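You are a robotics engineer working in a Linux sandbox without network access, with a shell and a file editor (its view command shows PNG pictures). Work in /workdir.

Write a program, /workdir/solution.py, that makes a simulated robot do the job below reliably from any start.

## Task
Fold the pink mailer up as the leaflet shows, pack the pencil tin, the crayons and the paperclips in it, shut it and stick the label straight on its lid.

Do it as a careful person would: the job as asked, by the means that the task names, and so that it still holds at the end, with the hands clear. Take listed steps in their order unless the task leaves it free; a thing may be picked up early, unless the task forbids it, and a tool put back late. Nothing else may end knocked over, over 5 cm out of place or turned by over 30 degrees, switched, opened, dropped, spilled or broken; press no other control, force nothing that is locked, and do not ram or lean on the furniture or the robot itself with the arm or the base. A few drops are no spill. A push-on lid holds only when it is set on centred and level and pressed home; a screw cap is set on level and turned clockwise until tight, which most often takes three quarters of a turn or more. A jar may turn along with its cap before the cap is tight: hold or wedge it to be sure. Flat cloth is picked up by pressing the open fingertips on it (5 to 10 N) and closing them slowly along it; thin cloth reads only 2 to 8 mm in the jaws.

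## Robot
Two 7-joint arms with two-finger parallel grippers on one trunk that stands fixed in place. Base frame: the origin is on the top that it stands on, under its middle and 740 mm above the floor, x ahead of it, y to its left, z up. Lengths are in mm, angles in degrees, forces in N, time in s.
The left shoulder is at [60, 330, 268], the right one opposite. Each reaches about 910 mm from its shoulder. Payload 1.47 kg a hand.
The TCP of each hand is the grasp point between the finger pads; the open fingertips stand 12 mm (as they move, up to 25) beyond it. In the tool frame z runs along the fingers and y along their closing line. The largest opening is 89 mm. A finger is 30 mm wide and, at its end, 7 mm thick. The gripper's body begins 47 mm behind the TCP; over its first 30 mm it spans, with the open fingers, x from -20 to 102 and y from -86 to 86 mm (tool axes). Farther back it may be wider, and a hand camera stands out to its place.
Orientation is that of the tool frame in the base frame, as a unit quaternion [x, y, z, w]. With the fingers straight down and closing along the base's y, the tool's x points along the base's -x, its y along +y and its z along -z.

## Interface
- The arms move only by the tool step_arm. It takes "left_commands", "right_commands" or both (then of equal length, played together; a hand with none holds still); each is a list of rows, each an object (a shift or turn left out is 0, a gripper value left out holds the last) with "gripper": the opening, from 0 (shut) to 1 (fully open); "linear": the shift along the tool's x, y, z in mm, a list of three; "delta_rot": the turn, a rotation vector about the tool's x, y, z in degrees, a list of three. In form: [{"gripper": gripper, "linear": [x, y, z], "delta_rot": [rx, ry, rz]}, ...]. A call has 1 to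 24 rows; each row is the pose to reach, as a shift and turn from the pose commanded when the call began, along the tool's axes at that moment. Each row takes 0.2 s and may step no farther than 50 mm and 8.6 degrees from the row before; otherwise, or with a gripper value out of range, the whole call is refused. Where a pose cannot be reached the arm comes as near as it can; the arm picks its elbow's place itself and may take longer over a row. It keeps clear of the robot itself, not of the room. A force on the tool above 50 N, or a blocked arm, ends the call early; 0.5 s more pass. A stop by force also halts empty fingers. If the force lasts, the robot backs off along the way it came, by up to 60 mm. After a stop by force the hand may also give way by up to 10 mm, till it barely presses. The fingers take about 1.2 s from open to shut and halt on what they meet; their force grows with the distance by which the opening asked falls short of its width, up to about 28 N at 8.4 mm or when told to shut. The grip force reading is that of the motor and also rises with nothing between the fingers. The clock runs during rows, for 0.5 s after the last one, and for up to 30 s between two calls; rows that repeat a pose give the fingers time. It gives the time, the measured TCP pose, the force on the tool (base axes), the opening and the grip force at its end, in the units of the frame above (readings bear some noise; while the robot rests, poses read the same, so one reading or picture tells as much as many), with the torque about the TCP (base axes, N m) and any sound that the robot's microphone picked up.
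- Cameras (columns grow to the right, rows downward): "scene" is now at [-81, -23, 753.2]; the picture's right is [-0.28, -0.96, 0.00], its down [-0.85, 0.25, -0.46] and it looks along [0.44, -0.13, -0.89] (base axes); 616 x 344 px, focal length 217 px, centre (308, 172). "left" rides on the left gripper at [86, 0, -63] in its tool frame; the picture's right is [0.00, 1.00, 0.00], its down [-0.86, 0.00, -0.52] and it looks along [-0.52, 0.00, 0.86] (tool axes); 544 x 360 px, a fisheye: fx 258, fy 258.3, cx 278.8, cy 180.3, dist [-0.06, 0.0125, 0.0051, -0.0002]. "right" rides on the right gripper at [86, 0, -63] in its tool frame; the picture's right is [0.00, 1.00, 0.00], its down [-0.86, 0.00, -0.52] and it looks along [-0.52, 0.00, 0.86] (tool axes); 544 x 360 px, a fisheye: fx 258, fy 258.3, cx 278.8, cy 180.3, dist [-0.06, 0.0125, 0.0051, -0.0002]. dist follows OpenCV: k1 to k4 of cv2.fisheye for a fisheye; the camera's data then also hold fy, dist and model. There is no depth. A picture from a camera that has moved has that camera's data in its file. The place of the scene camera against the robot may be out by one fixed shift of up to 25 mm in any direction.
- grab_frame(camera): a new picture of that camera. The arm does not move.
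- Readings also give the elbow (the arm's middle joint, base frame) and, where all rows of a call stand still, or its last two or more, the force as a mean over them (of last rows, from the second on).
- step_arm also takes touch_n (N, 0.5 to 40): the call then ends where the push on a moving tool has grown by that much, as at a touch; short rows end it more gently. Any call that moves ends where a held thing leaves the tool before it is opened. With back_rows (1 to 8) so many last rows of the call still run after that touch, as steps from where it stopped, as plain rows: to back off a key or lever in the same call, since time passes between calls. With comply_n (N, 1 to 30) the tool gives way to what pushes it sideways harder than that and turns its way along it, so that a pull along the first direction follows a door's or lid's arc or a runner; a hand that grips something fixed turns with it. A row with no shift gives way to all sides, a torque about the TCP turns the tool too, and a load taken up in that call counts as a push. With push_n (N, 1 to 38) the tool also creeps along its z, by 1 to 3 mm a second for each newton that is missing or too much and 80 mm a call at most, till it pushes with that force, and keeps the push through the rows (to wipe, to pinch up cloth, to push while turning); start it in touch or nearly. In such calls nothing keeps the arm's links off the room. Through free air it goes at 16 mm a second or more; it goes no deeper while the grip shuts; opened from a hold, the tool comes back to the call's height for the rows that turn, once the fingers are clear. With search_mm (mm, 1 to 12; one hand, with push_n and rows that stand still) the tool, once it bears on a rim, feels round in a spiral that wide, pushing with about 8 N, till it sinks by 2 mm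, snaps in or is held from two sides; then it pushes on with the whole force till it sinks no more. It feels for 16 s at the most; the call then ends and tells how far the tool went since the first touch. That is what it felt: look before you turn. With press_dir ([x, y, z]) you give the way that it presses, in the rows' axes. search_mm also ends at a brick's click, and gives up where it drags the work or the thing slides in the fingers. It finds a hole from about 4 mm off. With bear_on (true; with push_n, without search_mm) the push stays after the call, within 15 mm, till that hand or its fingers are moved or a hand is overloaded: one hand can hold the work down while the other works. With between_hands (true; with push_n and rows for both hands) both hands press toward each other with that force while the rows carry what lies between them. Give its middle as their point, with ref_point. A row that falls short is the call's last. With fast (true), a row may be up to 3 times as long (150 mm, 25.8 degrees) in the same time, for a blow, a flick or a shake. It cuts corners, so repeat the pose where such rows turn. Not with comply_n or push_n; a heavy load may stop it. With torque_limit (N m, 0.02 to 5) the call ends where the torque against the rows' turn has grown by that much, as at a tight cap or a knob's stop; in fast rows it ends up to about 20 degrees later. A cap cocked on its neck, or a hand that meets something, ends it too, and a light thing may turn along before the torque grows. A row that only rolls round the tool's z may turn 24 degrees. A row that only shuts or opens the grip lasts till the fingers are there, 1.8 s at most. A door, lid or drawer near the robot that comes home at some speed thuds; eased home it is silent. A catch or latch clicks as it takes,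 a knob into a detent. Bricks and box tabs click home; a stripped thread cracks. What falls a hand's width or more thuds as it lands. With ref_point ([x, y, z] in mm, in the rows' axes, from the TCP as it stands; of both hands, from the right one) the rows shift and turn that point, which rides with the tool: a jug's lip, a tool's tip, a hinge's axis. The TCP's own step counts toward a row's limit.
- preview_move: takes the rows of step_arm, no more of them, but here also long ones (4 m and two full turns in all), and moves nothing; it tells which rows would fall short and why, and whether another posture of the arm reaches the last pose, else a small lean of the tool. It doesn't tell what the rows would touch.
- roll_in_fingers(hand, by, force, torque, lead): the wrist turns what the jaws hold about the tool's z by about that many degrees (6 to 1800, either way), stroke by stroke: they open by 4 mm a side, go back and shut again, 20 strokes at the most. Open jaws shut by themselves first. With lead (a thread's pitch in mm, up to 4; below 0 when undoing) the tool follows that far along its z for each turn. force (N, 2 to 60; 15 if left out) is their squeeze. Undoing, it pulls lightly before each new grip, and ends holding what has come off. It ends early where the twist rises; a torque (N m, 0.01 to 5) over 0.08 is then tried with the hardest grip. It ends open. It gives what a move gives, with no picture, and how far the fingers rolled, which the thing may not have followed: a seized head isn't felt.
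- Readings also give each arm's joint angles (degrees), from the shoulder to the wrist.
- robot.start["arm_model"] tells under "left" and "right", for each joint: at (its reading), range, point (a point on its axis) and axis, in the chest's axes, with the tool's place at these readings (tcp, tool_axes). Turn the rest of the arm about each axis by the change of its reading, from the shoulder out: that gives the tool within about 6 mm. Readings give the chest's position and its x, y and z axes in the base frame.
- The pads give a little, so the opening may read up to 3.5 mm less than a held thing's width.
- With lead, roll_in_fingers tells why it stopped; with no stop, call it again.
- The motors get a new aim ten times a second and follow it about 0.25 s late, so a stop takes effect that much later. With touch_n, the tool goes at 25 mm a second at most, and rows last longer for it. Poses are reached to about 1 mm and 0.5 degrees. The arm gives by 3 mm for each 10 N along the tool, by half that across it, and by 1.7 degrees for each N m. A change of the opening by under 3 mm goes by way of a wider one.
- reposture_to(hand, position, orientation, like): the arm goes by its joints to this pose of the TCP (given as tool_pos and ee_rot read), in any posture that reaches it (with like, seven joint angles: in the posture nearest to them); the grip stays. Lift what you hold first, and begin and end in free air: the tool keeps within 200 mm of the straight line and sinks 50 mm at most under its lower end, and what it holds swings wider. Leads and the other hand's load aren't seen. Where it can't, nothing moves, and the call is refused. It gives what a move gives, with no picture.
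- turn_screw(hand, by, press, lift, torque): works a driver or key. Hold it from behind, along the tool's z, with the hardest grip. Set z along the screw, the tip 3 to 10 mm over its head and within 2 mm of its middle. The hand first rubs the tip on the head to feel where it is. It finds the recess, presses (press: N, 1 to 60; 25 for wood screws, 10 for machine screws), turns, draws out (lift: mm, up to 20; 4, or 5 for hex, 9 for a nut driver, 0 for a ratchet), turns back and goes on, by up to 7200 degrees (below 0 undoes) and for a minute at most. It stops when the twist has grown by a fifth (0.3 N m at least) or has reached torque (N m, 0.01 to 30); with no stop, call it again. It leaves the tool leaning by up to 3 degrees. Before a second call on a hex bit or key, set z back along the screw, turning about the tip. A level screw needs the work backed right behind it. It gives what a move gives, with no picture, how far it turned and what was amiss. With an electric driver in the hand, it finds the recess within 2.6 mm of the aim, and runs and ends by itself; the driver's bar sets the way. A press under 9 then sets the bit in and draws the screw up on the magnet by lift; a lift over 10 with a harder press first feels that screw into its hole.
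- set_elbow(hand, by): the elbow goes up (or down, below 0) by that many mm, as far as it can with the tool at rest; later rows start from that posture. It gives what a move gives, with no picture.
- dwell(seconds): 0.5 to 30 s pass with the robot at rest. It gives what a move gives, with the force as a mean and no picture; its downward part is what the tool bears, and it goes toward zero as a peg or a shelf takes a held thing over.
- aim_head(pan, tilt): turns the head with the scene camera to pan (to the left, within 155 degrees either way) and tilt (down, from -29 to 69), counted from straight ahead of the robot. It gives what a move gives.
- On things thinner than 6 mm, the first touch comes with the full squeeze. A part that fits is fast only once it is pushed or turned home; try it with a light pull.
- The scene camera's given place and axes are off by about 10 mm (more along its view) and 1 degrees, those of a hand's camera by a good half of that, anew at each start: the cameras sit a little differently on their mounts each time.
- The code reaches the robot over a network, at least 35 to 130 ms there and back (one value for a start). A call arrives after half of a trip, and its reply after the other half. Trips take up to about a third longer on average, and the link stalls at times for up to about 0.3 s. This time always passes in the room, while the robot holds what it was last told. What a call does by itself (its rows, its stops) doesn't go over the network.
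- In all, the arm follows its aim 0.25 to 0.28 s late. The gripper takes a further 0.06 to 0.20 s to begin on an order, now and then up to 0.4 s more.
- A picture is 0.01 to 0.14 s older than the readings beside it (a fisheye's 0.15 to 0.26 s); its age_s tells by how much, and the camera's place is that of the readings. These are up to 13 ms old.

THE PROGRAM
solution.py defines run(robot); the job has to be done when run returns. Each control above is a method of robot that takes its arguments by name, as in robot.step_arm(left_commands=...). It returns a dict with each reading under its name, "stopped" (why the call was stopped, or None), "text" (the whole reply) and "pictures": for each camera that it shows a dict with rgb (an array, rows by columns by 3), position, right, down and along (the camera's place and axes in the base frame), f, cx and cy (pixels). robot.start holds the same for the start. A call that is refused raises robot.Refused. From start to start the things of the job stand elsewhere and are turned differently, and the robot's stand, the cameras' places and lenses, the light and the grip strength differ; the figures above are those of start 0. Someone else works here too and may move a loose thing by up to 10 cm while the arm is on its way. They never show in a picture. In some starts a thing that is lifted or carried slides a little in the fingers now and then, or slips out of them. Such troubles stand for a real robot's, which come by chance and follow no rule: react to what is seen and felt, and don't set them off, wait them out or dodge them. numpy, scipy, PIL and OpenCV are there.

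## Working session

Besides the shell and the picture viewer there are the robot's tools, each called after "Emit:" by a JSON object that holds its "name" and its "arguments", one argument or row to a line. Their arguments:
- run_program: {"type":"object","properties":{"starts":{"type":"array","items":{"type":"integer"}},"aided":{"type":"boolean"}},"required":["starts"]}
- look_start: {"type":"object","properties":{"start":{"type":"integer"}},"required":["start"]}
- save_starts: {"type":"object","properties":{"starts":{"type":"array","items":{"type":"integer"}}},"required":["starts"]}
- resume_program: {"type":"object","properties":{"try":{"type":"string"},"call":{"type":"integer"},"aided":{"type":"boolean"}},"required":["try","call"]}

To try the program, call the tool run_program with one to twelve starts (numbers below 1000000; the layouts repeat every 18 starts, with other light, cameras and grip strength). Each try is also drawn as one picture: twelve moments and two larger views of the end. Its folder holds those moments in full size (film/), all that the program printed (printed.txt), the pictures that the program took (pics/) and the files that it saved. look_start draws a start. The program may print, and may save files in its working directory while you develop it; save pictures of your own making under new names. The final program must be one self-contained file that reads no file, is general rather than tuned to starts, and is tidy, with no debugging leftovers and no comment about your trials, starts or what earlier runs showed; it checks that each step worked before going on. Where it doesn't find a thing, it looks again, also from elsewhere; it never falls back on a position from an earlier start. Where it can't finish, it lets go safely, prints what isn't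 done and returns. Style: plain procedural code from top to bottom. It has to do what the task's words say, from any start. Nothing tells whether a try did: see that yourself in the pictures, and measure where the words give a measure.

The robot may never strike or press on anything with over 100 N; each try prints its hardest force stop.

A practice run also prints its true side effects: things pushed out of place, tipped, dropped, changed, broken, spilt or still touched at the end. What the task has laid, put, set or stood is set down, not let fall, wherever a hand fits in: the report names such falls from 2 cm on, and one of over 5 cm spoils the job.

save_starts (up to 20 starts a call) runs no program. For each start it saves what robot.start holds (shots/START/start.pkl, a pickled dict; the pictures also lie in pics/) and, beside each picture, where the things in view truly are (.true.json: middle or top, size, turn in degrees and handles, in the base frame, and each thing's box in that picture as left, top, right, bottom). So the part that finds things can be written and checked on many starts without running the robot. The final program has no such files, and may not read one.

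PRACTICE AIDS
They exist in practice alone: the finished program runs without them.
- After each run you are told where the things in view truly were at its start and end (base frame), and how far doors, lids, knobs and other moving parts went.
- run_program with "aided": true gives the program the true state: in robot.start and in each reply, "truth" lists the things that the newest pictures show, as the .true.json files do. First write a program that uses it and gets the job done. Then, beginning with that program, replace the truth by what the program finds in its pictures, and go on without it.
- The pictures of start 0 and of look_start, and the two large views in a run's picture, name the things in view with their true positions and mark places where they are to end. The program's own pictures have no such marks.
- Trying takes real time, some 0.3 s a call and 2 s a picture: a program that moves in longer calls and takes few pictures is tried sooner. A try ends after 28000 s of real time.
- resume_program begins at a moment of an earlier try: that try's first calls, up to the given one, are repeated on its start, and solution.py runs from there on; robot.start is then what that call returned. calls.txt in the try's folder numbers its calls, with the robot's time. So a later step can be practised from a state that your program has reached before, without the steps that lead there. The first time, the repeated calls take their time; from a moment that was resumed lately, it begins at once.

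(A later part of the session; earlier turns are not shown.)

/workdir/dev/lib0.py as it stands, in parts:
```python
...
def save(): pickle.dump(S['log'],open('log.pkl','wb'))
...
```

Emit:
{"name": "run_program", "arguments": {
  "starts": [226,227,228,229,230,231,232,233,234,235,236,243]
}}

```text
start 226: the program ran to its end; ended at 1002 s after 557 calls; force stops 0; side effects: none; picture: runs/094_start226/film.png
truly, at the start (base frame, mm): pink mailer middle [242.0, 184.0, 2.0], turned 70.0 degrees; pencil tin middle [25.0, -145.0, 8.0], turned 83.0 degrees; pink mailer inside top [238.0, 186.0, 3.0], turned 70.0 degrees; crayons middle [354.0, -111.0, 9.0], turned 179.0 degrees; paperclips middle [309.0, -245.0, 8.0], turned -60.0 degrees; label middle [207.0, 564.0, 75.0], turned 82.0 degrees; pink mailer left front ear middle [290.0, 24.0, 2.0], turned to -0.0 degrees (shut 90.0, open 0.0); pink mailer right outer wall middle [292.0, 322.0, 2.0], turned to -0.0 degrees (shut 90.0, open 0.0); pink mailer right wall top middle [306.0, 360.0, 2.0], turned to 0.0 degrees (shut 90.0, open 0.0); pink mailer right front ear middle [382.0, 276.0, 2.0], turned to -0.0 degrees (shut 90.0, open 0.0); pink mailer front wall middle [337.0, 150.0, 2.0], turned to 0.0 degrees (shut 90.0, open 0.0); pink mailer right inner wall middle [320.0, 398.0, 2.0], turned to 0.0 degrees (shut 90.0, open 0.0); pink mailer left outer wall middle [192.0, 47.0, 2.0], turned to -0.0 degrees (shut 90.0, open 0.0); pink mailer left wall top middle [178.0, 9.0, 2.0], turned to 0.0 degrees (shut 90.0, open 0.0); pink mailer left inner wall middle [164.0, -29.0, 2.0], turned to 0.0 degrees (shut 90.0, open 0.0); pink mailer right back ear middle [194.0, 345.0, 2.0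], turned to 0.0 degrees (shut 90.0, open 0.0)
truly, at the end (base frame, mm): label middle [355.0, 62.0, 76.0], turned 94.0 degrees; pink mailer right wall top middle [349.0, 154.0, 77.0], turned to 82.7 degrees (shut 90.0, open 0.0); pink mailer right outer wall middle [349.0, 157.0, 39.0], turned to 89.7 degrees (shut 90.0, open 0.0); pink mailer right inner wall middle [349.0, 150.0, 40.0], turned to 96.7 degrees (shut 90.0, open 0.0); pink mailer right lid wing middle [349.0, 141.0, 46.0], turned to 100.5 degrees (shut 90.0, open 0.0); pink mailer left wall top middle [364.0, -56.0, 76.0], turned to 91.2 degrees (shut 90.0, open 0.0); pink mailer lid middle [356.0, 49.0, 74.0], turned to 91.1 degrees (shut 90.0, open 0.0); label feeder middle [175.0, 568.0, 38.0], turned 82.0 degrees; pink mailer left outer wall middle [364.0, -59.0, 39.0], turned to 89.6 degrees (shut 90.0, open 0.0); pink mailer front wall middle [421.0, 54.0, 39.0], turned to 89.2 degrees (shut 90.0, open 0.0); pink mailer tuck flap middle [418.0, 53.0, 38.0], turned to 88.6 degrees (shut 90.0, open 0.0); pink mailer left inner wall middle [363.0, -52.0, 39.0], turned to 88.3 degrees (shut 90.0, open 0.0)
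truly, parts that move: pink mailer left front ear turns from 90 (shut) to 0 (open) degrees: -0 at the start, -6.5 to 147.5 on the way, 89.6 at the end; pink mailer right outer wall turns from 90 (shut) to 0 (open) degrees: -0 at the start, -0.1 to 90.3 on the way, 89.7 at the end; pink mailer right wall top turns from 90 (shut) to 0 (open) degrees: 0 at the start, 0 to 99.3 on the way, 82.7 at the end; pink mailer right front ear turns from 90 (shut) to 0 (open) degrees: -0 at the start, -6.5 to 145.1 on the way, 89.6 at the end; pink mailer front wall turns from 90 (shut) to 0 (open) degrees: 0 at the start, 0 to 139.1 on the way, 89.2 at the end; pink mailer right inner wall turns from 90 (shut) to 0 (open) degrees: 0 at the start, 0 to 107.3 on the way, 96.7 at the end; pink mailer left outer wall turns from 90 (shut) to 0 (open) degrees: -0 at the start, -0.2 to 90.4 on the way, 89.6 at the end; pink mailer left wall top turns from 90 (shut) to 0 (open) degrees: 0 at the start, 0 to 92.2 on the way, 91.2 at the end
The mailer is folded, packed, shut and labelled.

start 227: the program ran to its end; ended at 990 s after 524 calls; force stops 0; side effects: none; picture: runs/094_start227/film.png
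truly, at the start (base frame, mm): pink mailer middle [267.0, 105.0, 2.0], turned 61.0 degrees; pencil tin middle [42.0, -183.0, 8.0], turned -131.0 degrees; pink mailer inside top [264.0, 107.0, 3.0], turned 61.0 degrees; crayons middle [154.0, -229.0, 9.0], turned 85.0 degrees; paperclips middle [270.0, -219.0, 8.0], turned 124.0 degrees; label middle [138.0, 472.0, 75.0], turned 54.0 degrees; pink mailer right front ear middle [420.0, 174.0, 2.0], turned to -0.0 degrees (shut 90.0, open 0.0); pink mailer right outer wall middle [338.0, 233.0, 2.0], turned to -0.0 degrees (shut 90.0, open 0.0); pink mailer front wall middle [356.0, 56.0, 2.0], turned to 0.0 degrees (shut 90.0, open 0.0); pink mailer right wall top middle [357.0, 268.0, 2.0], turned to 0.0 degrees (shut 90.0, open 0.0); pink mailer left front ear middle [291.0, -61.0, 2.0], turned to -0.0 degrees (shut 90.0, open 0.0); pink mailer right inner wall middle [377.0, 304.0, 2.0], turned to 0.0 degrees (shut 90.0, open 0.0); pink mailer right back ear middle [244.0, 270.0, 2.0], turned to 0.0 degrees (shut 90.0, open 0.0); pink mailer back wall middle [178.0, 154.0, 2.0], turned to -0.0 degrees (shut 90.0, open 0.0); pink mailer left outer wall middle [197.0, -23.0, 2.0], turned to -0.0 degrees (shut 90.0, open 0.0); pink mailer left wall top middle [177.0, -59.0, 2.0], turned to 0.0 degrees (shut 90.0, open 0.0)
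truly, at the end (base frame, mm): label middle [357.0, 61.0, 76.0], turned 94.0 degrees; pink mailer right wall top middle [352.0, 154.0, 77.0], turned to 82.0 degrees (shut 90.0, open 0.0); pink mailer right outer wall middle [352.0, 157.0, 39.0], turned to 89.7 degrees (shut 90.0, open 0.0); pink mailer right inner wall middle [352.0, 150.0, 41.0], turned to 97.4 degrees (shut 90.0, open 0.0); pink mailer right lid wing middle [352.0, 141.0, 46.0], turned to 99.9 degrees (shut 90.0, open 0.0); pink mailer left wall top middle [368.0, -56.0, 77.0], turned to 82.2 degrees (shut 90.0, open 0.0); pink mailer lid middle [360.0, 49.0, 74.0], turned to 91.1 degrees (shut 90.0, open 0.0); pink mailer left outer wall middle [368.0, -59.0, 39.0], turned to 89.7 degrees (shut 90.0, open 0.0); pink mailer front wall middle [424.0, 54.0, 39.0], turned to 89.2 degrees (shut 90.0, open 0.0); pink mailer tuck flap middle [421.0, 54.0, 38.0], turned to 88.6 degrees (shut 90.0, open 0.0); pink mailer left inner wall middle [368.0, -52.0, 40.0], turned to 97.2 degrees (shut 90.0, open 0.0); label feeder middle [111.0, 491.0, 38.0], turned 54.0 degrees
truly, parts that move: pink mailer right front ear turns from 90 (shut) to 0 (open) degrees: -0 at the start, -5.7 to 148.9 on the way, 89.6 at the end; pink mailer right outer wall turns from 90 (shut) to 0 (open) degrees: -0 at the start, -0.1 to 90.3 on the way, 89.7 at the end; pink mailer front wall turns from 90 (shut) to 0 (open) degrees: 0 at the start, 0 to 138.6 on the way, 89.2 at the end; pink mailer right wall top turns from 90 (shut) to 0 (open) degrees: 0 at the start, 0 to 99.3 on the way, 82 at the end; pink mailer left front ear turns from 90 (shut) to 0 (open) degrees: -0 at the start, -5.7 to 148.2 on the way, 89.6 at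 the end; pink mailer right inner wall turns from 90 (shut) to 0 (open) degrees: 0 at the start, 0 to 107.9 on the way, 97.4 at the end; pink mailer right back ear turns from 90 (shut) to 0 (open) degrees: 0 at the start, -73.9 to 156.8 on the way, 89.6 at the end; pink mailer back wall turns from 90 (shut) to 0 (open) degrees: -0 at the start, -0 to 160.9 on the way, 91 at the end
The mailer is folded, packed, shut and labelled.

start 228: the program ran to its end; ended at 937 s after 508 calls; force stops 0; side effects: none; picture: runs/094_start228/film.png
truly, at the start (base frame, mm): pink mailer middle [243.0, 150.0, 2.0], turned 61.0 degrees; pencil tin middle [34.0, -206.0, 8.0], turned 162.0 degrees; pink mailer inside top [239.0, 152.0, 3.0], turned 61.0 degrees; crayons middle [194.0, -182.0, 9.0], turned 3.0 degrees; paperclips middle [346.0, -170.0, 8.0], turned 34.0 degrees; label middle [126.0, 480.0, 75.0], turned 76.0 degrees; pink mailer right inner wall middle [354.0, 348.0, 2.0], turned to 0.0 degrees (shut 90.0, open 0.0); pink mailer right wall top middle [334.0, 313.0, 2.0], turned to 0.0 degrees (shut 90.0, open 0.0); pink mailer right outer wall middle [314.0, 277.0, 2.0], turned to -0.0 degrees (shut 90.0, open 0.0); pink mailer right front ear middle [395.0, 218.0, 2.0], turned to -0.0 degrees (shut 90.0, open 0.0); pink mailer right back ear middle [221.0, 316.0, 2.0], turned to 0.0 degrees (shut 90.0, open 0.0); pink mailer left front ear middle [264.0, -16.0, 2.0], turned to -0.0 degrees (shut 90.0, open 0.0); pink mailer front wall middle [331.0, 100.0, 2.0], turned to 0.0 degrees (shut 90.0, open 0.0); pink mailer right lid wing middle [128.0, 358.0, 2.0], turned to 0.0 degrees (shut 90.0, open 0.0); pink mailer left outer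 wall middle [171.0, 22.0, 2.0], turned to -0.0 degrees (shut 90.0, open 0.0); pink mailer left wall top middle [151.0, -13.0, 2.0], turned to 0.0 degrees (shut 90.0, open 0.0)
truly, at the end (base frame, mm): label middle [354.0, 59.0, 76.0], turned 94.0 degrees; pink mailer right wall top middle [348.0, 155.0, 77.0], turned to 82.6 degrees (shut 90.0, open 0.0); pink mailer right outer wall middle [348.0, 158.0, 39.0], turned to 89.7 degrees (shut 90.0, open 0.0); pink mailer right inner wall middle [348.0, 151.0, 40.0], turned to 96.8 degrees (shut 90.0, open 0.0); pink mailer right lid wing middle [348.0, 143.0, 46.0], turned to 98.2 degrees (shut 90.0, open 0.0); pink mailer left wall top middle [365.0, -55.0, 77.0], turned to 82.2 degrees (shut 90.0, open 0.0); pink mailer lid middle [356.0, 50.0, 74.0], turned to 91.1 degrees (shut 90.0, open 0.0); pink mailer left outer wall middle [365.0, -58.0, 39.0], turned to 89.7 degrees (shut 90.0, open 0.0); pink mailer front wall middle [421.0, 55.0, 39.0], turned to 89.2 degrees (shut 90.0, open 0.0); pink mailer tuck flap middle [418.0, 55.0, 38.0], turned to 88.6 degrees (shut 90.0, open 0.0); pink mailer left inner wall middle [364.0, -51.0, 40.0], turned to 97.2 degrees (shut 90.0, open 0.0); label feeder middle [94.0, 488.0, 38.0], turned 76.0 degrees
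truly, parts that move: pink mailer right inner wall turns from 90 (shut) to 0 (open) degrees: 0 at the start, 0 to 99 on the way, 96.8 at the end; pink mailer right wall top turns from 90 (shut) to 0 (open) degrees: 0 at the start, 0 to 99.4 on the way, 82.6 at the end; pink mailer right outer wall turns from 90 (shut) to 0 (open) degrees: -0 at the start, -0.1 to 93.2 on the way, 89.7 at the end; pink mailer right front ear turns from 90 (shut) to 0 (open) degrees: -0 at the start, -5.6 to 151.6 on the way, 89.6 at the end; pink mailer right back ear turns from 90 (shut) to 0 (open) degrees: 0 at the start, -70.9 to 156.4 on the way, 89.6 at the end; pink mailer left front ear turns from 90 (shut) to 0 (open) degrees: -0 at the start, -5.6 to 147.9 on the way, 89.6 at the end; pink mailer front wall turns from 90 (shut) to 0 (open) degrees: 0 at the start, 0 to 138.6 on the way, 89.2 at the end; pink mailer right lid wing turns from 90 (shut) to 0 (open) degrees: 0 at the start, 0 to 170.5 on the way, 98.2 at the end
The mailer is folded, packed, shut and labelled.

start 229: the program ran to its end; ended at 1032 s after 576 calls; force stops 0; side effects: none; picture: runs/094_start229/film.png
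truly, at the start (base frame, mm): pink mailer middle [278.0, 188.0, 2.0], turned 75.0 degrees; pencil tin middle [94.0, -230.0, 8.0], turned 175.0 degrees; pink mailer inside top [274.0, 189.0, 3.0], turned 75.0 degrees; crayons middle [279.0, -212.0, 9.0], turned 172.0 degrees; paperclips middle [333.0, -126.0, 8.0], turned -100.0 degrees; label middle [48.0, 537.0, 75.0], turned 59.0 degrees; pink mailer right inner wall middle [336.0, 407.0, 2.0], turned to 0.0 degrees (shut 90.0, open 0.0); pink mailer right wall top middle [326.0, 368.0, 2.0], turned to 0.0 degrees (shut 90.0, open 0.0); pink mailer right front ear middle [409.0, 292.0, 2.0], turned to -0.0 degrees (shut 90.0, open 0.0); pink mailer left front ear middle [341.0, 33.0, 2.0], turned to -0.0 degrees (shut 90.0, open 0.0); pink mailer right outer wall middle [316.0, 329.0, 2.0], turned to -0.0 degrees (shut 90.0, open 0.0); pink mailer left wall top middle [231.0, 7.0, 2.0], turned to 0.0 degrees (shut 90.0, open 0.0); pink mailer left inner wall middle [220.0, -32.0, 2.0], turned to 0.0 degrees (shut 90.0, open 0.0); pink mailer left outer wall middle [241.0, 46.0, 2.0], turned to -0.0 degrees (shut 90.0, open 0.0); pink mailer front wall middle [376.0, 162.0, 2.0], turned to 0.0 degrees (shut 90.0, open 0.0); pink mailer right back ear middle [216.0, 343.0, 2.0], turned to 0.0 degrees (shut 90.0, open 0.0)
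truly, at the end (base frame, mm): label middle [356.0, 63.0, 76.0], turned 93.0 degrees; pink mailer right wall top middle [351.0, 156.0, 77.0], turned to 82.3 degrees (shut 90.0, open 0.0); pink mailer right outer wall middle [351.0, 159.0, 39.0], turned to 89.7 degrees (shut 90.0, open 0.0); pink mailer right inner wall middle [351.0, 152.0, 40.0], turned to 97.1 degrees (shut 90.0, open 0.0); pink mailer right lid wing middle [351.0, 144.0, 46.0], turned to 98.7 degrees (shut 90.0, open 0.0); pink mailer left wall top middle [364.0, -54.0, 77.0], turned to 82.6 degrees (shut 90.0, open 0.0); pink mailer lid middle [358.0, 51.0, 74.0], turned to 91.1 degrees (shut 90.0, open 0.0); pink mailer left outer wall middle [365.0, -57.0, 39.0], turned to 89.7 degrees (shut 90.0, open 0.0); pink mailer front wall middle [422.0, 55.0, 39.0], turned to 89.2 degrees (shut 90.0, open 0.0); pink mailer tuck flap middle [419.0, 55.0, 38.0], turned to 88.6 degrees (shut 90.0, open 0.0); pink mailer left inner wall middle [364.0, -50.0, 40.0], turned to 96.8 degrees (shut 90.0, open 0.0)
truly, parts that move: pink mailer right inner wall turns from 90 (shut) to 0 (open) degrees: 0 at the start, 0 to 109.2 on the way, 97.1 at the end; pink mailer right wall top turns from 90 (shut) to 0 (open) degrees: 0 at the start, 0 to 99.4 on the way, 82.3 at the end; pink mailer right front ear turns from 90 (shut) to 0 (open) degrees: -0 at the start, -5.4 to 151.1 on the way, 89.6 at the end; pink mailer left front ear turns from 90 (shut) to 0 (open) degrees: -0 at the start, -5.4 to 148.1 on the way, 89.6 at the end; pink mailer right outer wall turns from 90 (shut) to 0 (open) degrees: -0 at the start, -0.1 to 90.3 on the way, 89.7 at the end; pink mailer left wall top turns from 90 (shut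) to 0 (open) degrees: 0 at the start, 0 to 82.6 on the way, 82.6 at the end; pink mailer left inner wall turns from 90 (shut) to 0 (open) degrees: 0 at the start, 0 to 110.1 on the way, 96.8 at the end; pink mailer left outer wall turns from 90 (shut) to 0 (open) degrees: -0 at the start, -0.1 to 90.3 on the way, 89.7 at the end
The mailer is folded, packed, shut and labelled.

start 230: the program ran to its end; ended at 992 s after 529 calls; force stops 0; side effects: none; picture: runs/094_start230/film.png
truly, at the start (base frame, mm): pink mailer middle [277.0, -150.0, 2.0], turned 108.0 degrees; pencil tin middle [93.0, -507.0, 8.0], turned 59.0 degrees; pink mailer inside top [273.0, -151.0, 3.0], turned 108.0 degrees; crayons middle [209.0, -488.0, 9.0], turned -61.0 degrees; paperclips middle [311.0, -505.0, 8.0], turned 16.0 degrees; label middle [94.0, 139.0, 75.0], turned 76.0 degrees; pink mailer front wall middle [373.0, -118.0, 2.0], turned to 0.0 degrees (shut 90.0, open 0.0); pink mailer right front ear middle [330.0, 8.0, 2.0], turned to -0.0 degrees (shut 90.0, open 0.0); pink mailer right outer wall middle [231.0, -11.0, 2.0], turned to -0.0 degrees (shut 90.0, open 0.0); pink mailer left front ear middle [414.0, -246.0, 2.0], turned to -0.0 degrees (shut 90.0, open 0.0); pink mailer right wall top middle [218.0, 28.0, 2.0], turned to 0.0 degrees (shut 90.0, open 0.0); pink mailer right inner wall middle [206.0, 66.0, 2.0], turned to 0.0 degrees (shut 90.0, open 0.0); pink mailer left outer wall middle [322.0, -289.0, 2.0], turned to -0.0 degrees (shut 90.0, open 0.0); pink mailer back wall middle [180.0, -182.0, 2.0], turned to -0.0 degrees (shut 90.0, open 0.0); pink mailer right back ear middle [140.0, -54.0, 2.0], turned to 0.0 degrees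 (shut 90.0, open 0.0); pink mailer left wall top middle [335.0, -328.0, 2.0], turned to 0.0 degrees (shut 90.0, open 0.0)
truly, at the end (base frame, mm): label middle [358.0, -36.0, 76.0], turned 86.0 degrees; pink mailer left wall top middle [347.0, -154.0, 77.0], turned to 81.1 degrees (shut 90.0, open 0.0); pink mailer left outer wall middle [347.0, -158.0, 39.0], turned to 89.7 degrees (shut 90.0, open 0.0); pink mailer left inner wall middle [348.0, -151.0, 41.0], turned to 98.3 degrees (shut 90.0, open 0.0); pink mailer left lid wing middle [347.0, -142.0, 46.0], turned to 97.9 degrees (shut 90.0, open 0.0); pink mailer right wall top middle [364.0, 55.0, 77.0], turned to 82.9 degrees (shut 90.0, open 0.0); pink mailer lid middle [355.0, -50.0, 74.0], turned to 91.1 degrees (shut 90.0, open 0.0); pink mailer right outer wall middle [364.0, 59.0, 39.0], turned to 89.7 degrees (shut 90.0, open 0.0); pink mailer front wall middle [420.0, -55.0, 39.0], turned to 89.2 degrees (shut 90.0, open 0.0); pink mailer tuck flap middle [417.0, -55.0, 38.0], turned to 88.6 degrees (shut 90.0, open 0.0); pink mailer right inner wall middle [364.0, 51.0, 40.0], turned to 96.5 degrees (shut 90.0, open 0.0)
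truly, parts that move: pink mailer front wall turns from 90 (shut) to 0 (open) degrees: 0 at the start, 0 to 138.8 on the way, 89.2 at the end; pink mailer right front ear turns from 90 (shut) to 0 (open) degrees: -0 at the start, -6.1 to 148.6 on the way, 89.6 at the end; pink mailer right outer wall turns from 90 (shut) to 0 (open) degrees: -0 at the start, -0.1 to 90.4 on the way, 89.7 at the end; pink mailer left front ear turns from 90 (shut) to 0 (open) degrees: -0 at the start, -6.1 to 150 on the way, 89.6 at the end; pink mailer right wall top turns from 90 (shut) to 0 (open) degrees: 0 at the start, 0 to 82.9 on the way, 82.9 at the end; pink mailer right inner wall turns from 90 (shut) to 0 (open) degrees: 0 at the start, 0 to 109.7 on the way, 96.5 at the end; pink mailer left outer wall turns from 90 (shut) to 0 (open) degrees: -0 at the start, -0.1 to 93 on the way, 89.7 at the end; pink mailer back wall turns from 90 (shut) to 0 (open) degrees: -0 at the start, -0 to 160.8 on the way, 91 at the end
The mailer is folded, packed, shut and labelled.

start 231: the program ran to its end; ended at 1313 s after 730 calls; force stops 0; side effects: none; picture: runs/094_start231/film.png
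truly, at the start (base frame, mm): pink mailer middle [113.0, -151.0, 2.0], turned -93.0 degrees; pencil tin middle [323.0, 152.0, 8.0], turned 153.0 degrees; pink mailer inside top [117.0, -151.0, 3.0], turned -93.0 degrees; crayons middle [169.0, 237.0, 9.0], turned -62.0 degrees; paperclips middle [69.0, 216.0, 8.0], turned 121.0 degrees; label middle [288.0, -464.0, 75.0], turned -87.0 degrees; leaflet middle [549.0, -125.0, 133.0], turned -91.0 degrees; label feeder middle [321.0, -463.0, 38.0], turned -87.0 degrees; pink mailer left lid wing middle [321.0, -37.0, 2.0], turned to 0.0 degrees (shut 90.0, open 0.0); pink mailer tuck flap middle [410.0, -168.0, 2.0], turned to -0.0 degrees (shut 90.0, open 0.0); pink mailer right lid wing middle [307.0, -287.0, 2.0], turned to 0.0 degrees (shut 90.0, open 0.0); pink mailer lid middle [314.0, -162.0, 2.0], turned to -0.0 degrees (shut 90.0, open 0.0); pink mailer left back ear middle [221.0, -23.0, 2.0], turned to 0.0 degrees (shut 90.0, open 0.0); pink mailer right back ear middle [206.0, -290.0, 2.0], turned to 0.0 degrees (shut 90.0, open 0.0); pink mailer back wall middle [215.0, -157.0, 2.0], turned to -0.0 degrees (shut 90.0, open 0.0); pink mailer left wall top middle [124.0, 36.0, 2.0], turned to 0.0 degrees (shut 90.0, open 0.0)
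truly, at the end (base frame, mm): pink mailer middle [322.0, 47.0, 2.0], turned 94.0 degrees; label middle [325.0, 60.0, 76.0], turned -85.0 degrees; label feeder middle [321.0, -463.0, 38.0], turned -87.0 degrees; pink mailer right wall top middle [314.0, 152.0, 77.0], turned to 87.1 degrees (shut 90.0, open 0.0); pink mailer right outer wall middle [314.0, 155.0, 39.0], turned to 89.6 degrees (shut 90.0, open 0.0); pink mailer right inner wall middle [315.0, 148.0, 40.0], turned to 92.3 degrees (shut 90.0, open 0.0); pink mailer right lid wing middle [314.0, 139.0, 46.0], turned to 99.4 degrees (shut 90.0, open 0.0); leaflet middle [550.0, -125.0, 133.0], turned -91.0 degrees; pink mailer left wall top middle [330.0, -58.0, 77.0], turned to 81.5 degrees (shut 90.0, open 0.0); pink mailer lid middle [322.0, 47.0, 74.0], turned to 91.1 degrees (shut 90.0, open 0.0); pink mailer left outer wall middle [331.0, -61.0, 39.0], turned to 89.7 degrees (shut 90.0, open 0.0); pink mailer front wall middle [387.0, 52.0, 39.0], turned to 89.2 degrees (shut 90.0, open 0.0); pink mailer tuck flap middle [384.0, 52.0, 38.0], turned to 88.6 degrees (shut 90.0, open 0.0); pink mailer left inner wall middle [330.0, -54.0, 41.0], turned to 97.9 degrees (shut 90.0, open 0.0)
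truly, parts that move: pink mailer left lid wing turns from 90 (shut) to 0 (open) degrees: 0 at the start, 0 to 170.3 on the way, 98.9 at the end; pink mailer tuck flap turns from 90 (shut) to 0 (open) degrees: -0 at the start, -0.7 to 128.1 on the way, 88.6 at the end; pink mailer right lid wing turns from 90 (shut) to 0 (open) degrees: 0 at the start, 0 to 169.9 on the way, 99.4 at the end; pink mailer lid turns from 90 (shut) to 0 (open) degrees: -0 at the start, -13.3 to 91.1 on the way, 91.1 at the end; pink mailer left back ear turns from 90 (shut) to 0 (open) degrees: 0 at the start, -72.3 to 168.2 on the way, 89.6 at the end; pink mailer right back ear turns from 90 (shut) to 0 (open) degrees: 0 at the start, -72.3 to 158 on the way, 89.6 at the end; pink mailer back wall turns from 90 (shut) to 0 (open) degrees: -0 at the start, -0 to 160.4 on the way, 91 at the end; pink mailer left wall top turns from 90 (shut) to 0 (open) degrees: 0 at the start, 0 to 99.1 on the way, 81.5 at the end
The mailer is folded, packed, shut and labelled.

start 232: the program ran to its end; ended at 924 s after 531 calls; force stops 0; side effects: none; picture: runs/094_start232/film.png
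truly, at the start (base frame, mm): pink mailer middle [246.0, -178.0, 2.0], turned 75.0 degrees; pencil tin middle [188.0, -563.0, 8.0], turned 171.0 degrees; pink mailer inside top [242.0, -177.0, 3.0], turned 75.0 degrees; crayons middle [101.0, -664.0, 9.0], turned 150.0 degrees; paperclips middle [313.0, -427.0, 8.0], turned -11.0 degrees; label middle [23.0, 141.0, 75.0], turned 54.0 degrees; pink mailer right front ear middle [378.0, -75.0, 2.0], turned to -0.0 degrees (shut 90.0, open 0.0); pink mailer right outer wall middle [284.0, -37.0, 2.0], turned to -0.0 degrees (shut 90.0, open 0.0); pink mailer right wall top middle [295.0, 2.0, 2.0], turned to 0.0 degrees (shut 90.0, open 0.0); pink mailer right inner wall middle [306.0, 41.0, 2.0], turned to 0.0 degrees (shut 90.0, open 0.0); pink mailer front wall middle [344.0, -205.0, 2.0], turned to 0.0 degrees (shut 90.0, open 0.0); pink mailer right back ear middle [184.0, -23.0, 2.0], turned to 0.0 degrees (shut 90.0, open 0.0); pink mailer back wall middle [148.0, -151.0, 2.0], turned to -0.0 degrees (shut 90.0, open 0.0); pink mailer left front ear middle [307.0, -334.0, 2.0], turned to -0.0 degrees (shut 90.0, open 0.0); pink mailer right lid wing middle [84.0, -4.0, 2.0], turned to 0.0 degrees (shut 90.0, open 0.0); pink mailer left outer wall middle [208.0, -319.0, 2.0], turned to -0.0 degrees (shut 90.0, open 0.0)
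truly, at the end (base frame, mm): label middle [311.0, -35.0, 76.0], turned 85.0 degrees; pink mailer left wall top middle [304.0, -153.0, 77.0], turned to 82.3 degrees (shut 90.0, open 0.0); pink mailer left outer wall middle [303.0, -156.0, 39.0], turned to 89.7 degrees (shut 90.0, open 0.0); pink mailer left inner wall middle [304.0, -149.0, 40.0], turned to 97.1 degrees (shut 90.0, open 0.0); pink mailer right wall top middle [319.0, 57.0, 77.0], turned to 82.2 degrees (shut 90.0, open 0.0); pink mailer lid middle [311.0, -48.0, 74.0], turned to 91.1 degrees (shut 90.0, open 0.0); pink mailer front wall middle [376.0, -53.0, 39.0], turned to 89.2 degrees (shut 90.0, open 0.0); pink mailer right outer wall middle [320.0, 60.0, 39.0], turned to 89.7 degrees (shut 90.0, open 0.0); pink mailer right inner wall middle [319.0, 53.0, 40.0], turned to 97.2 degrees (shut 90.0, open 0.0)
truly, parts that move: pink mailer right front ear turns from 90 (shut) to 0 (open) degrees: -0 at the start, -5.5 to 147.8 on the way, 89.6 at the end; pink mailer right outer wall turns from 90 (shut) to 0 (open) degrees: -0 at the start, -0.1 to 90.4 on the way, 89.7 at the end; pink mailer right wall top turns from 90 (shut) to 0 (open) degrees: 0 at the start, 0 to 82.2 on the way, 82.2 at the end; pink mailer right inner wall turns from 90 (shut) to 0 (open) degrees: 0 at the start, 0 to 110.7 on the way, 97.2 at the end; pink mailer front wall turns from 90 (shut) to 0 (open) degrees: 0 at the start, 0 to 138.5 on the way, 89.2 at the end; pink mailer right back ear turns from 90 (shut) to 0 (open) degrees: 0 at the start, -72.5 to 165.3 on the way, 89.6 at the end; pink mailer back wall turns from 90 (shut) to 0 (open) degrees: -0 at the start, -0.1 to 160.4 on the way, 91 at the end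; pink mailer left front ear turns from 90 (shut) to 0 (open) degrees: -0 at the start, -5.5 to 151.2 on the way, 89.6 at the end
The mailer is folded, packed, shut and labelled.

start 233: the program ran to its end; ended at 929 s after 507 calls; force stops 0; side effects: none; picture: runs/094_start233/film.png
truly, at the start (base frame, mm): pink mailer middle [282.0, 176.0, 2.0], turned 97.0 degrees; pencil tin middle [300.0, -136.0, 8.0], turned -1.0 degrees; pink mailer inside top [278.0, 175.0, 3.0], turned 97.0 degrees; crayons middle [2.0, -213.0, 9.0], turned 77.0 degrees; paperclips middle [222.0, -237.0, 8.0], turned -174.0 degrees; label middle [163.0, 598.0, 75.0], turned 79.0 degrees; pink mailer left front ear middle [397.0, 55.0, 2.0], turned to -0.0 degrees (shut 90.0, open 0.0); pink mailer right front ear middle [366.0, 321.0, 2.0], turned to -0.0 degrees (shut 90.0, open 0.0); pink mailer left wall top middle [304.0, -10.0, 2.0], turned to 0.0 degrees (shut 90.0, open 0.0); pink mailer front wall middle [383.0, 188.0, 2.0], turned to 0.0 degrees (shut 90.0, open 0.0); pink mailer left outer wall middle [299.0, 31.0, 2.0], turned to -0.0 degrees (shut 90.0, open 0.0); pink mailer left inner wall middle [309.0, -50.0, 2.0], turned to 0.0 degrees (shut 90.0, open 0.0); pink mailer right outer wall middle [265.0, 321.0, 2.0], turned to -0.0 degrees (shut 90.0, open 0.0); pink mailer right wall top middle [260.0, 361.0, 2.0], turned to 0.0 degrees (shut 90.0, open 0.0); pink mailer right inner wall middle [255.0, 401.0, 2.0], turned to 0.0 degrees (shut 90.0, open 0.0); pink mailer right back ear middle [167.0, 297.0, 2.0], turned to 0.0 degrees (shut 90.0, open 0.0)
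truly, at the end (base frame, mm): label middle [355.0, 62.0, 76.0], turned 95.0 degrees; pink mailer right wall top middle [348.0, 155.0, 76.0], turned to 91.6 degrees (shut 90.0, open 0.0); pink mailer right outer wall middle [348.0, 159.0, 39.0], turned to 89.6 degrees (shut 90.0, open 0.0); pink mailer right inner wall middle [348.0, 152.0, 39.0], turned to 87.9 degrees (shut 90.0, open 0.0); pink mailer right lid wing middle [348.0, 142.0, 46.0], turned to 100.6 degrees (shut 90.0, open 0.0); pink mailer left wall top middle [365.0, -54.0, 77.0], turned to 81.8 degrees (shut 90.0, open 0.0); pink mailer lid middle [356.0, 51.0, 74.0], turned to 91.1 degrees (shut 90.0, open 0.0); pink mailer front wall middle [421.0, 56.0, 39.0], turned to 89.2 degrees (shut 90.0, open 0.0); pink mailer left outer wall middle [366.0, -58.0, 39.0], turned to 89.7 degrees (shut 90.0, open 0.0); pink mailer tuck flap middle [418.0, 56.0, 38.0], turned to 88.6 degrees (shut 90.0, open 0.0); pink mailer left inner wall middle [365.0, -50.0, 41.0], turned to 97.6 degrees (shut 90.0, open 0.0)
truly, parts that move: pink mailer left front ear turns from 90 (shut) to 0 (open) degrees: -0 at the start, -6.5 to 148.6 on the way, 89.6 at the end; pink mailer right front ear turns from 90 (shut) to 0 (open) degrees: -0 at the start, -6.5 to 152.1 on the way, 89.6 at the end; pink mailer left wall top turns from 90 (shut) to 0 (open) degrees: 0 at the start, 0 to 98.8 on the way, 81.8 at the end; pink mailer front wall turns from 90 (shut) to 0 (open) degrees: 0 at the start, 0 to 139.1 on the way, 89.2 at the end; pink mailer left outer wall turns from 90 (shut) to 0 (open) degrees: -0 at the start, -0.2 to 90.3 on the way, 89.7 at the end; pink mailer left inner wall turns from 90 (shut) to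 0 (open) degrees: 0 at the start, 0 to 109.9 on the way, 97.6 at the end; pink mailer right outer wall turns from 90 (shut) to 0 (open) degrees: -0 at the start, -0.1 to 93.2 on the way, 89.6 at the end; pink mailer right wall top turns from 90 (shut) to 0 (open) degrees: 0 at the start, 0 to 99.5 on the way, 91.6 at the end
The mailer is folded, packed, shut and labelled.

start 234: the program ran to its end; ended at 973 s after 542 calls; force stops 0; side effects: none; picture: runs/094_start234/film.png
truly, at the start (base frame, mm): pink mailer middle [274.0, -97.0, 2.0], turned 91.0 degrees; pencil tin middle [30.0, -553.0, 8.0], turned -59.0 degrees; pink mailer inside top [270.0, -97.0, 3.0], turned 91.0 degrees; crayons middle [338.0, -481.0, 9.0], turned -88.0 degrees; paperclips middle [188.0, -430.0, 8.0], turned 61.0 degrees; label middle [266.0, 286.0, 75.0], turned 62.0 degrees; pink mailer front wall middle [376.0, -94.0, 2.0], turned to 0.0 degrees (shut 90.0, open 0.0); pink mailer right front ear middle [371.0, 39.0, 2.0], turned to -0.0 degrees (shut 90.0, open 0.0); pink mailer right outer wall middle [271.0, 49.0, 2.0], turned to -0.0 degrees (shut 90.0, open 0.0); pink mailer left front ear middle [378.0, -228.0, 2.0], turned to -0.0 degrees (shut 90.0, open 0.0); pink mailer right wall top middle [270.0, 90.0, 2.0], turned to 0.0 degrees (shut 90.0, open 0.0); pink mailer left outer wall middle [278.0, -243.0, 2.0], turned to -0.0 degrees (shut 90.0, open 0.0); pink mailer back wall middle [173.0, -100.0, 2.0], turned to -0.0 degrees (shut 90.0, open 0.0); pink mailer right inner wall middle [269.0, 130.0, 2.0], turned to 0.0 degrees (shut 90.0, open 0.0); pink mailer right back ear middle [171.0, 34.0, 2.0], turned to 0.0 degrees (shut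 90.0, open 0.0); pink mailer left wall top middle [279.0, -284.0, 2.0], turned to 0.0 degrees (shut 90.0, open 0.0)
truly, at the end (base frame, mm): label middle [357.0, -35.0, 76.0], turned 85.0 degrees; pink mailer left wall top middle [348.0, -153.0, 77.0], turned to 86.8 degrees (shut 90.0, open 0.0); label feeder middle [237.0, 301.0, 38.0], turned 62.0 degrees; pink mailer left outer wall middle [348.0, -156.0, 39.0], turned to 89.6 degrees (shut 90.0, open 0.0); pink mailer left lid wing middle [348.0, -141.0, 46.0], turned to 96.6 degrees (shut 90.0, open 0.0); pink mailer left inner wall middle [349.0, -149.0, 40.0], turned to 92.7 degrees (shut 90.0, open 0.0); pink mailer right wall top middle [366.0, 57.0, 77.0], turned to 82.2 degrees (shut 90.0, open 0.0); pink mailer lid middle [357.0, -48.0, 74.0], turned to 91.1 degrees (shut 90.0, open 0.0); pink mailer right outer wall middle [366.0, 60.0, 39.0], turned to 89.7 degrees (shut 90.0, open 0.0); pink mailer right inner wall middle [365.0, 53.0, 40.0], turned to 97.2 degrees (shut 90.0, open 0.0); pink mailer front wall middle [421.0, -53.0, 39.0], turned to 89.2 degrees (shut 90.0, open 0.0); pink mailer tuck flap middle [418.0, -53.0, 38.0], turned to 88.6 degrees (shut 90.0, open 0.0)
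truly, parts that move: pink mailer front wall turns from 90 (shut) to 0 (open) degrees: 0 at the start, 0 to 138.5 on the way, 89.2 at the end; pink mailer right front ear turns from 90 (shut) to 0 (open) degrees: -0 at the start, -5.5 to 147.8 on the way, 89.6 at the end; pink mailer right outer wall turns from 90 (shut) to 0 (open) degrees: -0 at the start, -0.2 to 90.4 on the way, 89.7 at the end; pink mailer left front ear turns from 90 (shut) to 0 (open) degrees: -0 at the start, -5.5 to 148.2 on the way, 89.6 at the end; pink mailer right wall top turns from 90 (shut) to 0 (open) degrees: 0 at the start, 0 to 82.2 on the way, 82.2 at the end; pink mailer left outer wall turns from 90 (shut) to 0 (open) degrees: -0 at the start, -0.2 to 90.4 on the way, 89.6 at the end; pink mailer back wall turns from 90 (shut) to 0 (open) degrees: -0 at the start, -0 to 160.2 on the way, 91 at the end; pink mailer right inner wall turns from 90 (shut) to 0 (open) degrees: 0 at the start, 0 to 108.8 on the way, 97.2 at the end
The mailer is folded, packed, shut and labelled.

start 235: the program ran to its end; ended at 966 s after 524 calls; force stops 0; side effects: none; picture: runs/094_start235/film.png
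truly, at the start (base frame, mm): pink mailer middle [244.0, -110.0, 2.0], turned 92.0 degrees; pencil tin middle [253.0, -567.0, 8.0], turned 101.0 degrees; pink mailer inside top [240.0, -110.0, 3.0], turned 92.0 degrees; crayons middle [196.0, -428.0, 9.0], turned -13.0 degrees; paperclips middle [354.0, -405.0, 8.0], turned -129.0 degrees; label middle [89.0, 185.0, 75.0], turned 112.0 degrees; pink mailer right front ear middle [341.0, 27.0, 2.0], turned to -0.0 degrees (shut 90.0, open 0.0); pink mailer front wall middle [346.0, -107.0, 2.0], turned to 0.0 degrees (shut 90.0, open 0.0); pink mailer right outer wall middle [240.0, 36.0, 2.0], turned to -0.0 degrees (shut 90.0, open 0.0); pink mailer right wall top middle [239.0, 77.0, 2.0], turned to 0.0 degrees (shut 90.0, open 0.0); pink mailer right inner wall middle [238.0, 117.0, 2.0], turned to 0.0 degrees (shut 90.0, open 0.0); pink mailer left front ear middle [349.0, -241.0, 2.0], turned to -0.0 degrees (shut 90.0, open 0.0); pink mailer right back ear middle [140.0, 21.0, 2.0], turned to 0.0 degrees (shut 90.0, open 0.0); pink mailer left outer wall middle [249.0, -256.0, 2.0], turned to -0.0 degrees (shut 90.0, open 0.0); pink mailer back wall middle [143.0, -113.0, 2.0], turned to -0.0 degrees (shut 90.0, open 0.0); pink mailer left wall top middle [250.0, -297.0, 2.0], turned to 0.0 degrees (shut 90.0, open 0.0)
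truly, at the end (base frame, mm): label middle [365.0, -35.0, 76.0], turned 84.0 degrees; pink mailer left wall top middle [355.0, -154.0, 77.0], turned to 81.8 degrees (shut 90.0, open 0.0); pink mailer left outer wall middle [355.0, -157.0, 39.0], turned to 89.7 degrees (shut 90.0, open 0.0); pink mailer left inner wall middle [355.0, -150.0, 41.0], turned to 97.6 degrees (shut 90.0, open 0.0); pink mailer left lid wing middle [355.0, -141.0, 46.0], turned to 99.1 degrees (shut 90.0, open 0.0); pink mailer right wall top middle [374.0, 56.0, 77.0], turned to 82.7 degrees (shut 90.0, open 0.0); pink mailer lid middle [364.0, -49.0, 74.0], turned to 91.1 degrees (shut 90.0, open 0.0); pink mailer right outer wall middle [374.0, 59.0, 39.0], turned to 89.7 degrees (shut 90.0, open 0.0); pink mailer front wall middle [429.0, -55.0, 39.0], turned to 89.2 degrees (shut 90.0, open 0.0); pink mailer right inner wall middle [374.0, 52.0, 40.0], turned to 96.8 degrees (shut 90.0, open 0.0); pink mailer tuck flap middle [426.0, -55.0, 38.0], turned to 88.6 degrees (shut 90.0, open 0.0)
truly, parts that move: pink mailer right front ear turns from 90 (shut) to 0 (open) degrees: -0 at the start, -5.9 to 150.5 on the way, 89.6 at the end; pink mailer front wall turns from 90 (shut) to 0 (open) degrees: 0 at the start, 0 to 138.7 on the way, 89.2 at the end; pink mailer right outer wall turns from 90 (shut) to 0 (open) degrees: -0 at the start, -0.1 to 90.4 on the way, 89.7 at the end; pink mailer right wall top turns from 90 (shut) to 0 (open) degrees: 0 at the start, 0 to 82.7 on the way, 82.7 at the end; pink mailer right inner wall turns from 90 (shut) to 0 (open) degrees: 0 at the start, 0 to 105.3 on the way, 96.8 at the end; pink mailer left front ear turns from 90 (shut) to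 0 (open) degrees: -0 at the start, -5.9 to 150.6 on the way, 89.6 at the end; pink mailer right back ear turns from 90 (shut) to 0 (open) degrees: 0 at the start, -74.4 to 154.5 on the way, 89.6 at the end; pink mailer left outer wall turns from 90 (shut) to 0 (open) degrees: -0 at the start, -0.1 to 93.1 on the way, 89.7 at the end
The mailer is folded, packed, shut and labelled.

start 236: the program ran to its end; ended at 904 s after 500 calls; force stops 0; side effects: none; picture: runs/094_start236/film.png
truly, at the start (base frame, mm): pink mailer middle [222.0, -81.0, 2.0], turned 50.0 degrees; pencil tin middle [71.0, -530.0, 8.0], turned 173.0 degrees; pink mailer inside top [219.0, -78.0, 3.0], turned 50.0 degrees; crayons middle [251.0, -451.0, 9.0], turned -173.0 degrees; paperclips middle [204.0, -609.0, 8.0], turned 130.0 degrees; label middle [300.0, 310.0, 75.0], turned 116.0 degrees; pink mailer right front ear middle [384.0, -42.0, 2.0], turned to -0.0 degrees (shut 90.0, open 0.0); pink mailer right wall top middle [341.0, 63.0, 2.0], turned to 0.0 degrees (shut 90.0, open 0.0); pink mailer right inner wall middle [366.0, 94.0, 2.0], turned to 0.0 degrees (shut 90.0, open 0.0); pink mailer right outer wall middle [315.0, 32.0, 2.0], turned to -0.0 degrees (shut 90.0, open 0.0); pink mailer front wall middle [300.0, -145.0, 2.0], turned to 0.0 degrees (shut 90.0, open 0.0); pink mailer right back ear middle [230.0, 86.0, 2.0], turned to 0.0 degrees (shut 90.0, open 0.0); pink mailer back wall middle [143.0, -16.0, 2.0], turned to -0.0 degrees (shut 90.0, open 0.0); pink mailer left front ear middle [214.0, -248.0, 2.0], turned to -0.0 degrees (shut 90.0, open 0.0)
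truly, at the end (base frame, mm): label middle [359.0, -37.0, 76.0], turned 86.0 degrees; label feeder middle [271.0, 296.0, 38.0], turned 116.0 degrees; pink mailer left wall top middle [350.0, -155.0, 77.0], turned to 82.4 degrees (shut 90.0, open 0.0); pink mailer left outer wall middle [350.0, -158.0, 39.0], turned to 89.7 degrees (shut 90.0, open 0.0); pink mailer left inner wall middle [350.0, -151.0, 40.0], turned to 97.0 degrees (shut 90.0, open 0.0); pink mailer left lid wing middle [350.0, -142.0, 46.0], turned to 99.7 degrees (shut 90.0, open 0.0); pink mailer right wall top middle [367.0, 55.0, 77.0], turned to 89.7 degrees (shut 90.0, open 0.0); pink mailer lid middle [358.0, -50.0, 74.0], turned to 91.1 degrees (shut 90.0, open 0.0); pink mailer right outer wall middle [368.0, 58.0, 39.0], turned to 89.6 degrees (shut 90.0, open 0.0); pink mailer front wall middle [423.0, -56.0, 39.0], turned to 89.2 degrees (shut 90.0, open 0.0); pink mailer tuck flap middle [420.0, -55.0, 38.0], turned to 88.6 degrees (shut 90.0, open 0.0); pink mailer right inner wall middle [367.0, 51.0, 40.0], turned to 89.8 degrees (shut 90.0, open 0.0)
truly, parts that move: pink mailer right front ear turns from 90 (shut) to 0 (open) degrees: -0 at the start, -6.1 to 150.1 on the way, 89.6 at the end; pink mailer right wall top turns from 90 (shut) to 0 (open) degrees: 0 at the start, 0 to 90.4 on the way, 89.7 at the end; pink mailer right inner wall turns from 90 (shut) to 0 (open) degrees: 0 at the start, 0 to 109 on the way, 89.8 at the end; pink mailer right outer wall turns from 90 (shut) to 0 (open) degrees: -0 at the start, -0.2 to 90.3 on the way, 89.6 at the end; pink mailer front wall turns from 90 (shut) to 0 (open) degrees: 0 at the start, 0 to 138.9 on the way, 89.2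 at the end; pink mailer right back ear turns from 90 (shut) to 0 (open) degrees: 0 at the start, -72.5 to 152.4 on the way, 89.6 at the end; pink mailer back wall turns from 90 (shut) to 0 (open) degrees: -0 at the start, -0 to 160.4 on the way, 91 at the end; pink mailer left front ear turns from 90 (shut) to 0 (open) degrees: -0 at the start, -6.1 to 151.8 on the way, 89.6 at the end
The mailer is folded, packed, shut and labelled.

start 243: the program ran to its end; ended at 974 s after 523 calls; force stops 0; side effects: none; picture: runs/094_start243/film.png
truly, at the start (base frame, mm): pink mailer middle [282.0, 83.0, 2.0], turned 78.0 degrees; pencil tin middle [202.0, -346.0, 8.0], turned 119.0 degrees; pink mailer inside top [278.0, 84.0, 3.0], turned 78.0 degrees; crayons middle [340.0, -223.0, 9.0], turned -81.0 degrees; paperclips middle [69.0, -139.0, 8.0], turned -79.0 degrees; label middle [287.0, 498.0, 75.0], turned 128.0 degrees; pink mailer right front ear middle [408.0, 193.0, 2.0], turned to -0.0 degrees (shut 90.0, open 0.0); pink mailer right outer wall middle [312.0, 226.0, 2.0], turned to -0.0 degrees (shut 90.0, open 0.0); pink mailer right wall top middle [321.0, 266.0, 2.0], turned to 0.0 degrees (shut 90.0, open 0.0); pink mailer right inner wall middle [330.0, 305.0, 2.0], turned to 0.0 degrees (shut 90.0, open 0.0); pink mailer front wall middle [380.0, 62.0, 2.0], turned to 0.0 degrees (shut 90.0, open 0.0); pink mailer left front ear middle [351.0, -69.0, 2.0], turned to -0.0 degrees (shut 90.0, open 0.0); pink mailer right back ear middle [212.0, 235.0, 2.0], turned to 0.0 degrees (shut 90.0, open 0.0); pink mailer left wall top middle [242.0, -99.0, 2.0], turned to 0.0 degrees (shut 90.0, open 0.0); pink mailer left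 inner wall middle [233.0, -139.0, 2.0], turned to 0.0 degrees (shut 90.0, open 0.0); pink mailer left outer wall middle [251.0, -59.0, 2.0], turned to -0.0 degrees (shut 90.0, open 0.0)
truly, at the end (base frame, mm): label middle [359.0, 61.0, 76.0], turned 94.0 degrees; pink mailer right wall top middle [353.0, 154.0, 77.0], turned to 82.6 degrees (shut 90.0, open 0.0); label feeder middle [261.0, 477.0, 38.0], turned 128.0 degrees; pink mailer right outer wall middle [353.0, 158.0, 39.0], turned to 89.7 degrees (shut 90.0, open 0.0); pink mailer right inner wall middle [353.0, 150.0, 40.0], turned to 96.8 degrees (shut 90.0, open 0.0); pink mailer right lid wing middle [353.0, 141.0, 46.0], turned to 99.3 degrees (shut 90.0, open 0.0); pink mailer left wall top middle [368.0, -56.0, 77.0], turned to 82.8 degrees (shut 90.0, open 0.0); pink mailer lid middle [360.0, 49.0, 74.0], turned to 91.1 degrees (shut 90.0, open 0.0); pink mailer left outer wall middle [368.0, -59.0, 39.0], turned to 89.7 degrees (shut 90.0, open 0.0); pink mailer front wall middle [425.0, 54.0, 39.0], turned to 89.2 degrees (shut 90.0, open 0.0); pink mailer left inner wall middle [368.0, -52.0, 40.0], turned to 96.6 degrees (shut 90.0, open 0.0); pink mailer tuck flap middle [422.0, 54.0, 38.0], turned to 88.6 degrees (shut 90.0, open 0.0)
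truly, parts that move: pink mailer right front ear turns from 90 (shut) to 0 (open) degrees: -0 at the start, -5.4 to 149.6 on the way, 89.6 at the end; pink mailer right outer wall turns from 90 (shut) to 0 (open) degrees: -0 at the start, -0.1 to 92.6 on the way, 89.7 at the end; pink mailer right wall top turns from 90 (shut) to 0 (open) degrees: 0 at the start, 0 to 99.3 on the way, 82.6 at the end; pink mailer right inner wall turns from 90 (shut) to 0 (open) degrees: 0 at the start, 0 to 107.3 on the way, 96.8 at the end; pink mailer front wall turns from 90 (shut) to 0 (open) degrees: 0 at the start, 0 to 138.4 on the way, 89.2 at the end; pink mailer left front ear turns from 90 (shut) to 0 (open) degrees: -0 at the start, -5.4 to 149.6 on the way, 89.6 at the end; pink mailer right back ear turns from 90 (shut) to 0 (open) degrees: 0 at the start, -72.4 to 153.9 on the way, 89.6 at the end; pink mailer left wall top turns from 90 (shut) to 0 (open) degrees: 0 at the start, 0 to 82.8 on the way, 82.8 at the end
The mailer is folded, packed, shut and labelled.
```

```bash
cd /workdir && ls runs/094_start232 runs/094_start232/film runs/094_start232/pics | head -150 | tr '\n' ' '; cat > dev/mont.py <<'E'
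import sys,glob,numpy as np
from PIL import Image, ImageDraw
run=sys.argv[1]; ds=sorted(glob.glob(f'runs/{run}_*')); ims=[]
for d in ds:
    ps=sorted(p for p in glob.glob(d+'/pics/*') if p.endswith(('png','jpg')) and 'scene' not in p)
    im=Image.open(ps[-1]).convert('RGB').resize((453,300)); ImageDraw.Draw(im).text((4,4),d[5:],fill=(0,255,0)); ims.append(im)
o=Image.new('RGB',(453*4,300*-(-len(ims)//4)))
for k,i in enumerate(ims): o.paste(i,(k%4*453,k//4*300))
o.save('pics/a.png')
E
python dev/mont.py 094
```

```text
runs/094_start232: calls.txt film film.png pics printed.txt solution.py  runs/094_start232/film: 00_0s.png 01_46s.png 02_95s.png 03_144s.png 04_224s.png 05_336s.png 06_518s.png 07_563s.png 08_642s.png 09_750s.png 10_836s.png 11_924s.png  runs/094_start232/pics: 000_left.json 000_left.png 000_right.json 000_right.png 000_scene.json 000_scene.png 009_scene.json 009_scene.png 010_left.json 010_left.png 011_right.json 011_right.png 015_left.json 015_left.png 018_left.json 018_left.png 022_left.json 022_left.png 027_right.json 027_right.png 031_right.json 031_right.png 034_right.json 034_right.png 042_right.json 042_right.png 043_scene.json 043_scene.png 056_right.json 056_right.png 061_scene.json 061_scene.png 062_left.json 062_left.png 063_right.json 063_right.png 080_right.json 080_right.png 081_scene.json 081_scene.png 142_left.json 142_left.png 143_scene.json 143_scene.png 144_right.json 144_right.png 154_left.json 154_left.png 155_scene.json 155_scene.png 156_right.json 156_right.png 176_left.json 176_left.png 177_scene.json 177_scene.png 178_right.json 178_right.png 193_left.json 193_left.png 194_scene.json 194_scene.png 195_right.json 195_right.png 218_right.json 218_right.png 219_scene.json 219_scene.png 220_left.json 220_left.png 243_right.json 243_right.png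 244_scene.json 244_scene.png 245_left.json 245_left.png 276_left.json 276_left.png 277_scene.json 277_scene.png 278_right.json 278_right.png 329_right.json 329_right.png 330_scene.json 330_scene.png 331_left.json 331_left.png 336_right.json 336_right.png 337_scene.json 337_scene.png 345_right.json 345_right.png 352_right.json 352_right.png 358_right.json 358_right.png 359_scene.json 359_scene.png 366_right.json 366_right.png 370_right.json 370_right.png 371_scene.json 371_scene.png 378_right.json 378_right.png 385_right.json 385_right.png 391_right.json 391_right.png 392_scene.json 392_scene.png 400_right.json 400_right.png 407_right.json 407_right.png 412_left.json 412_left.png 413_scene.json 413_scene.png 414_right.json 414_right.png 422_left.json 422_left.png 423_scene.json 
```

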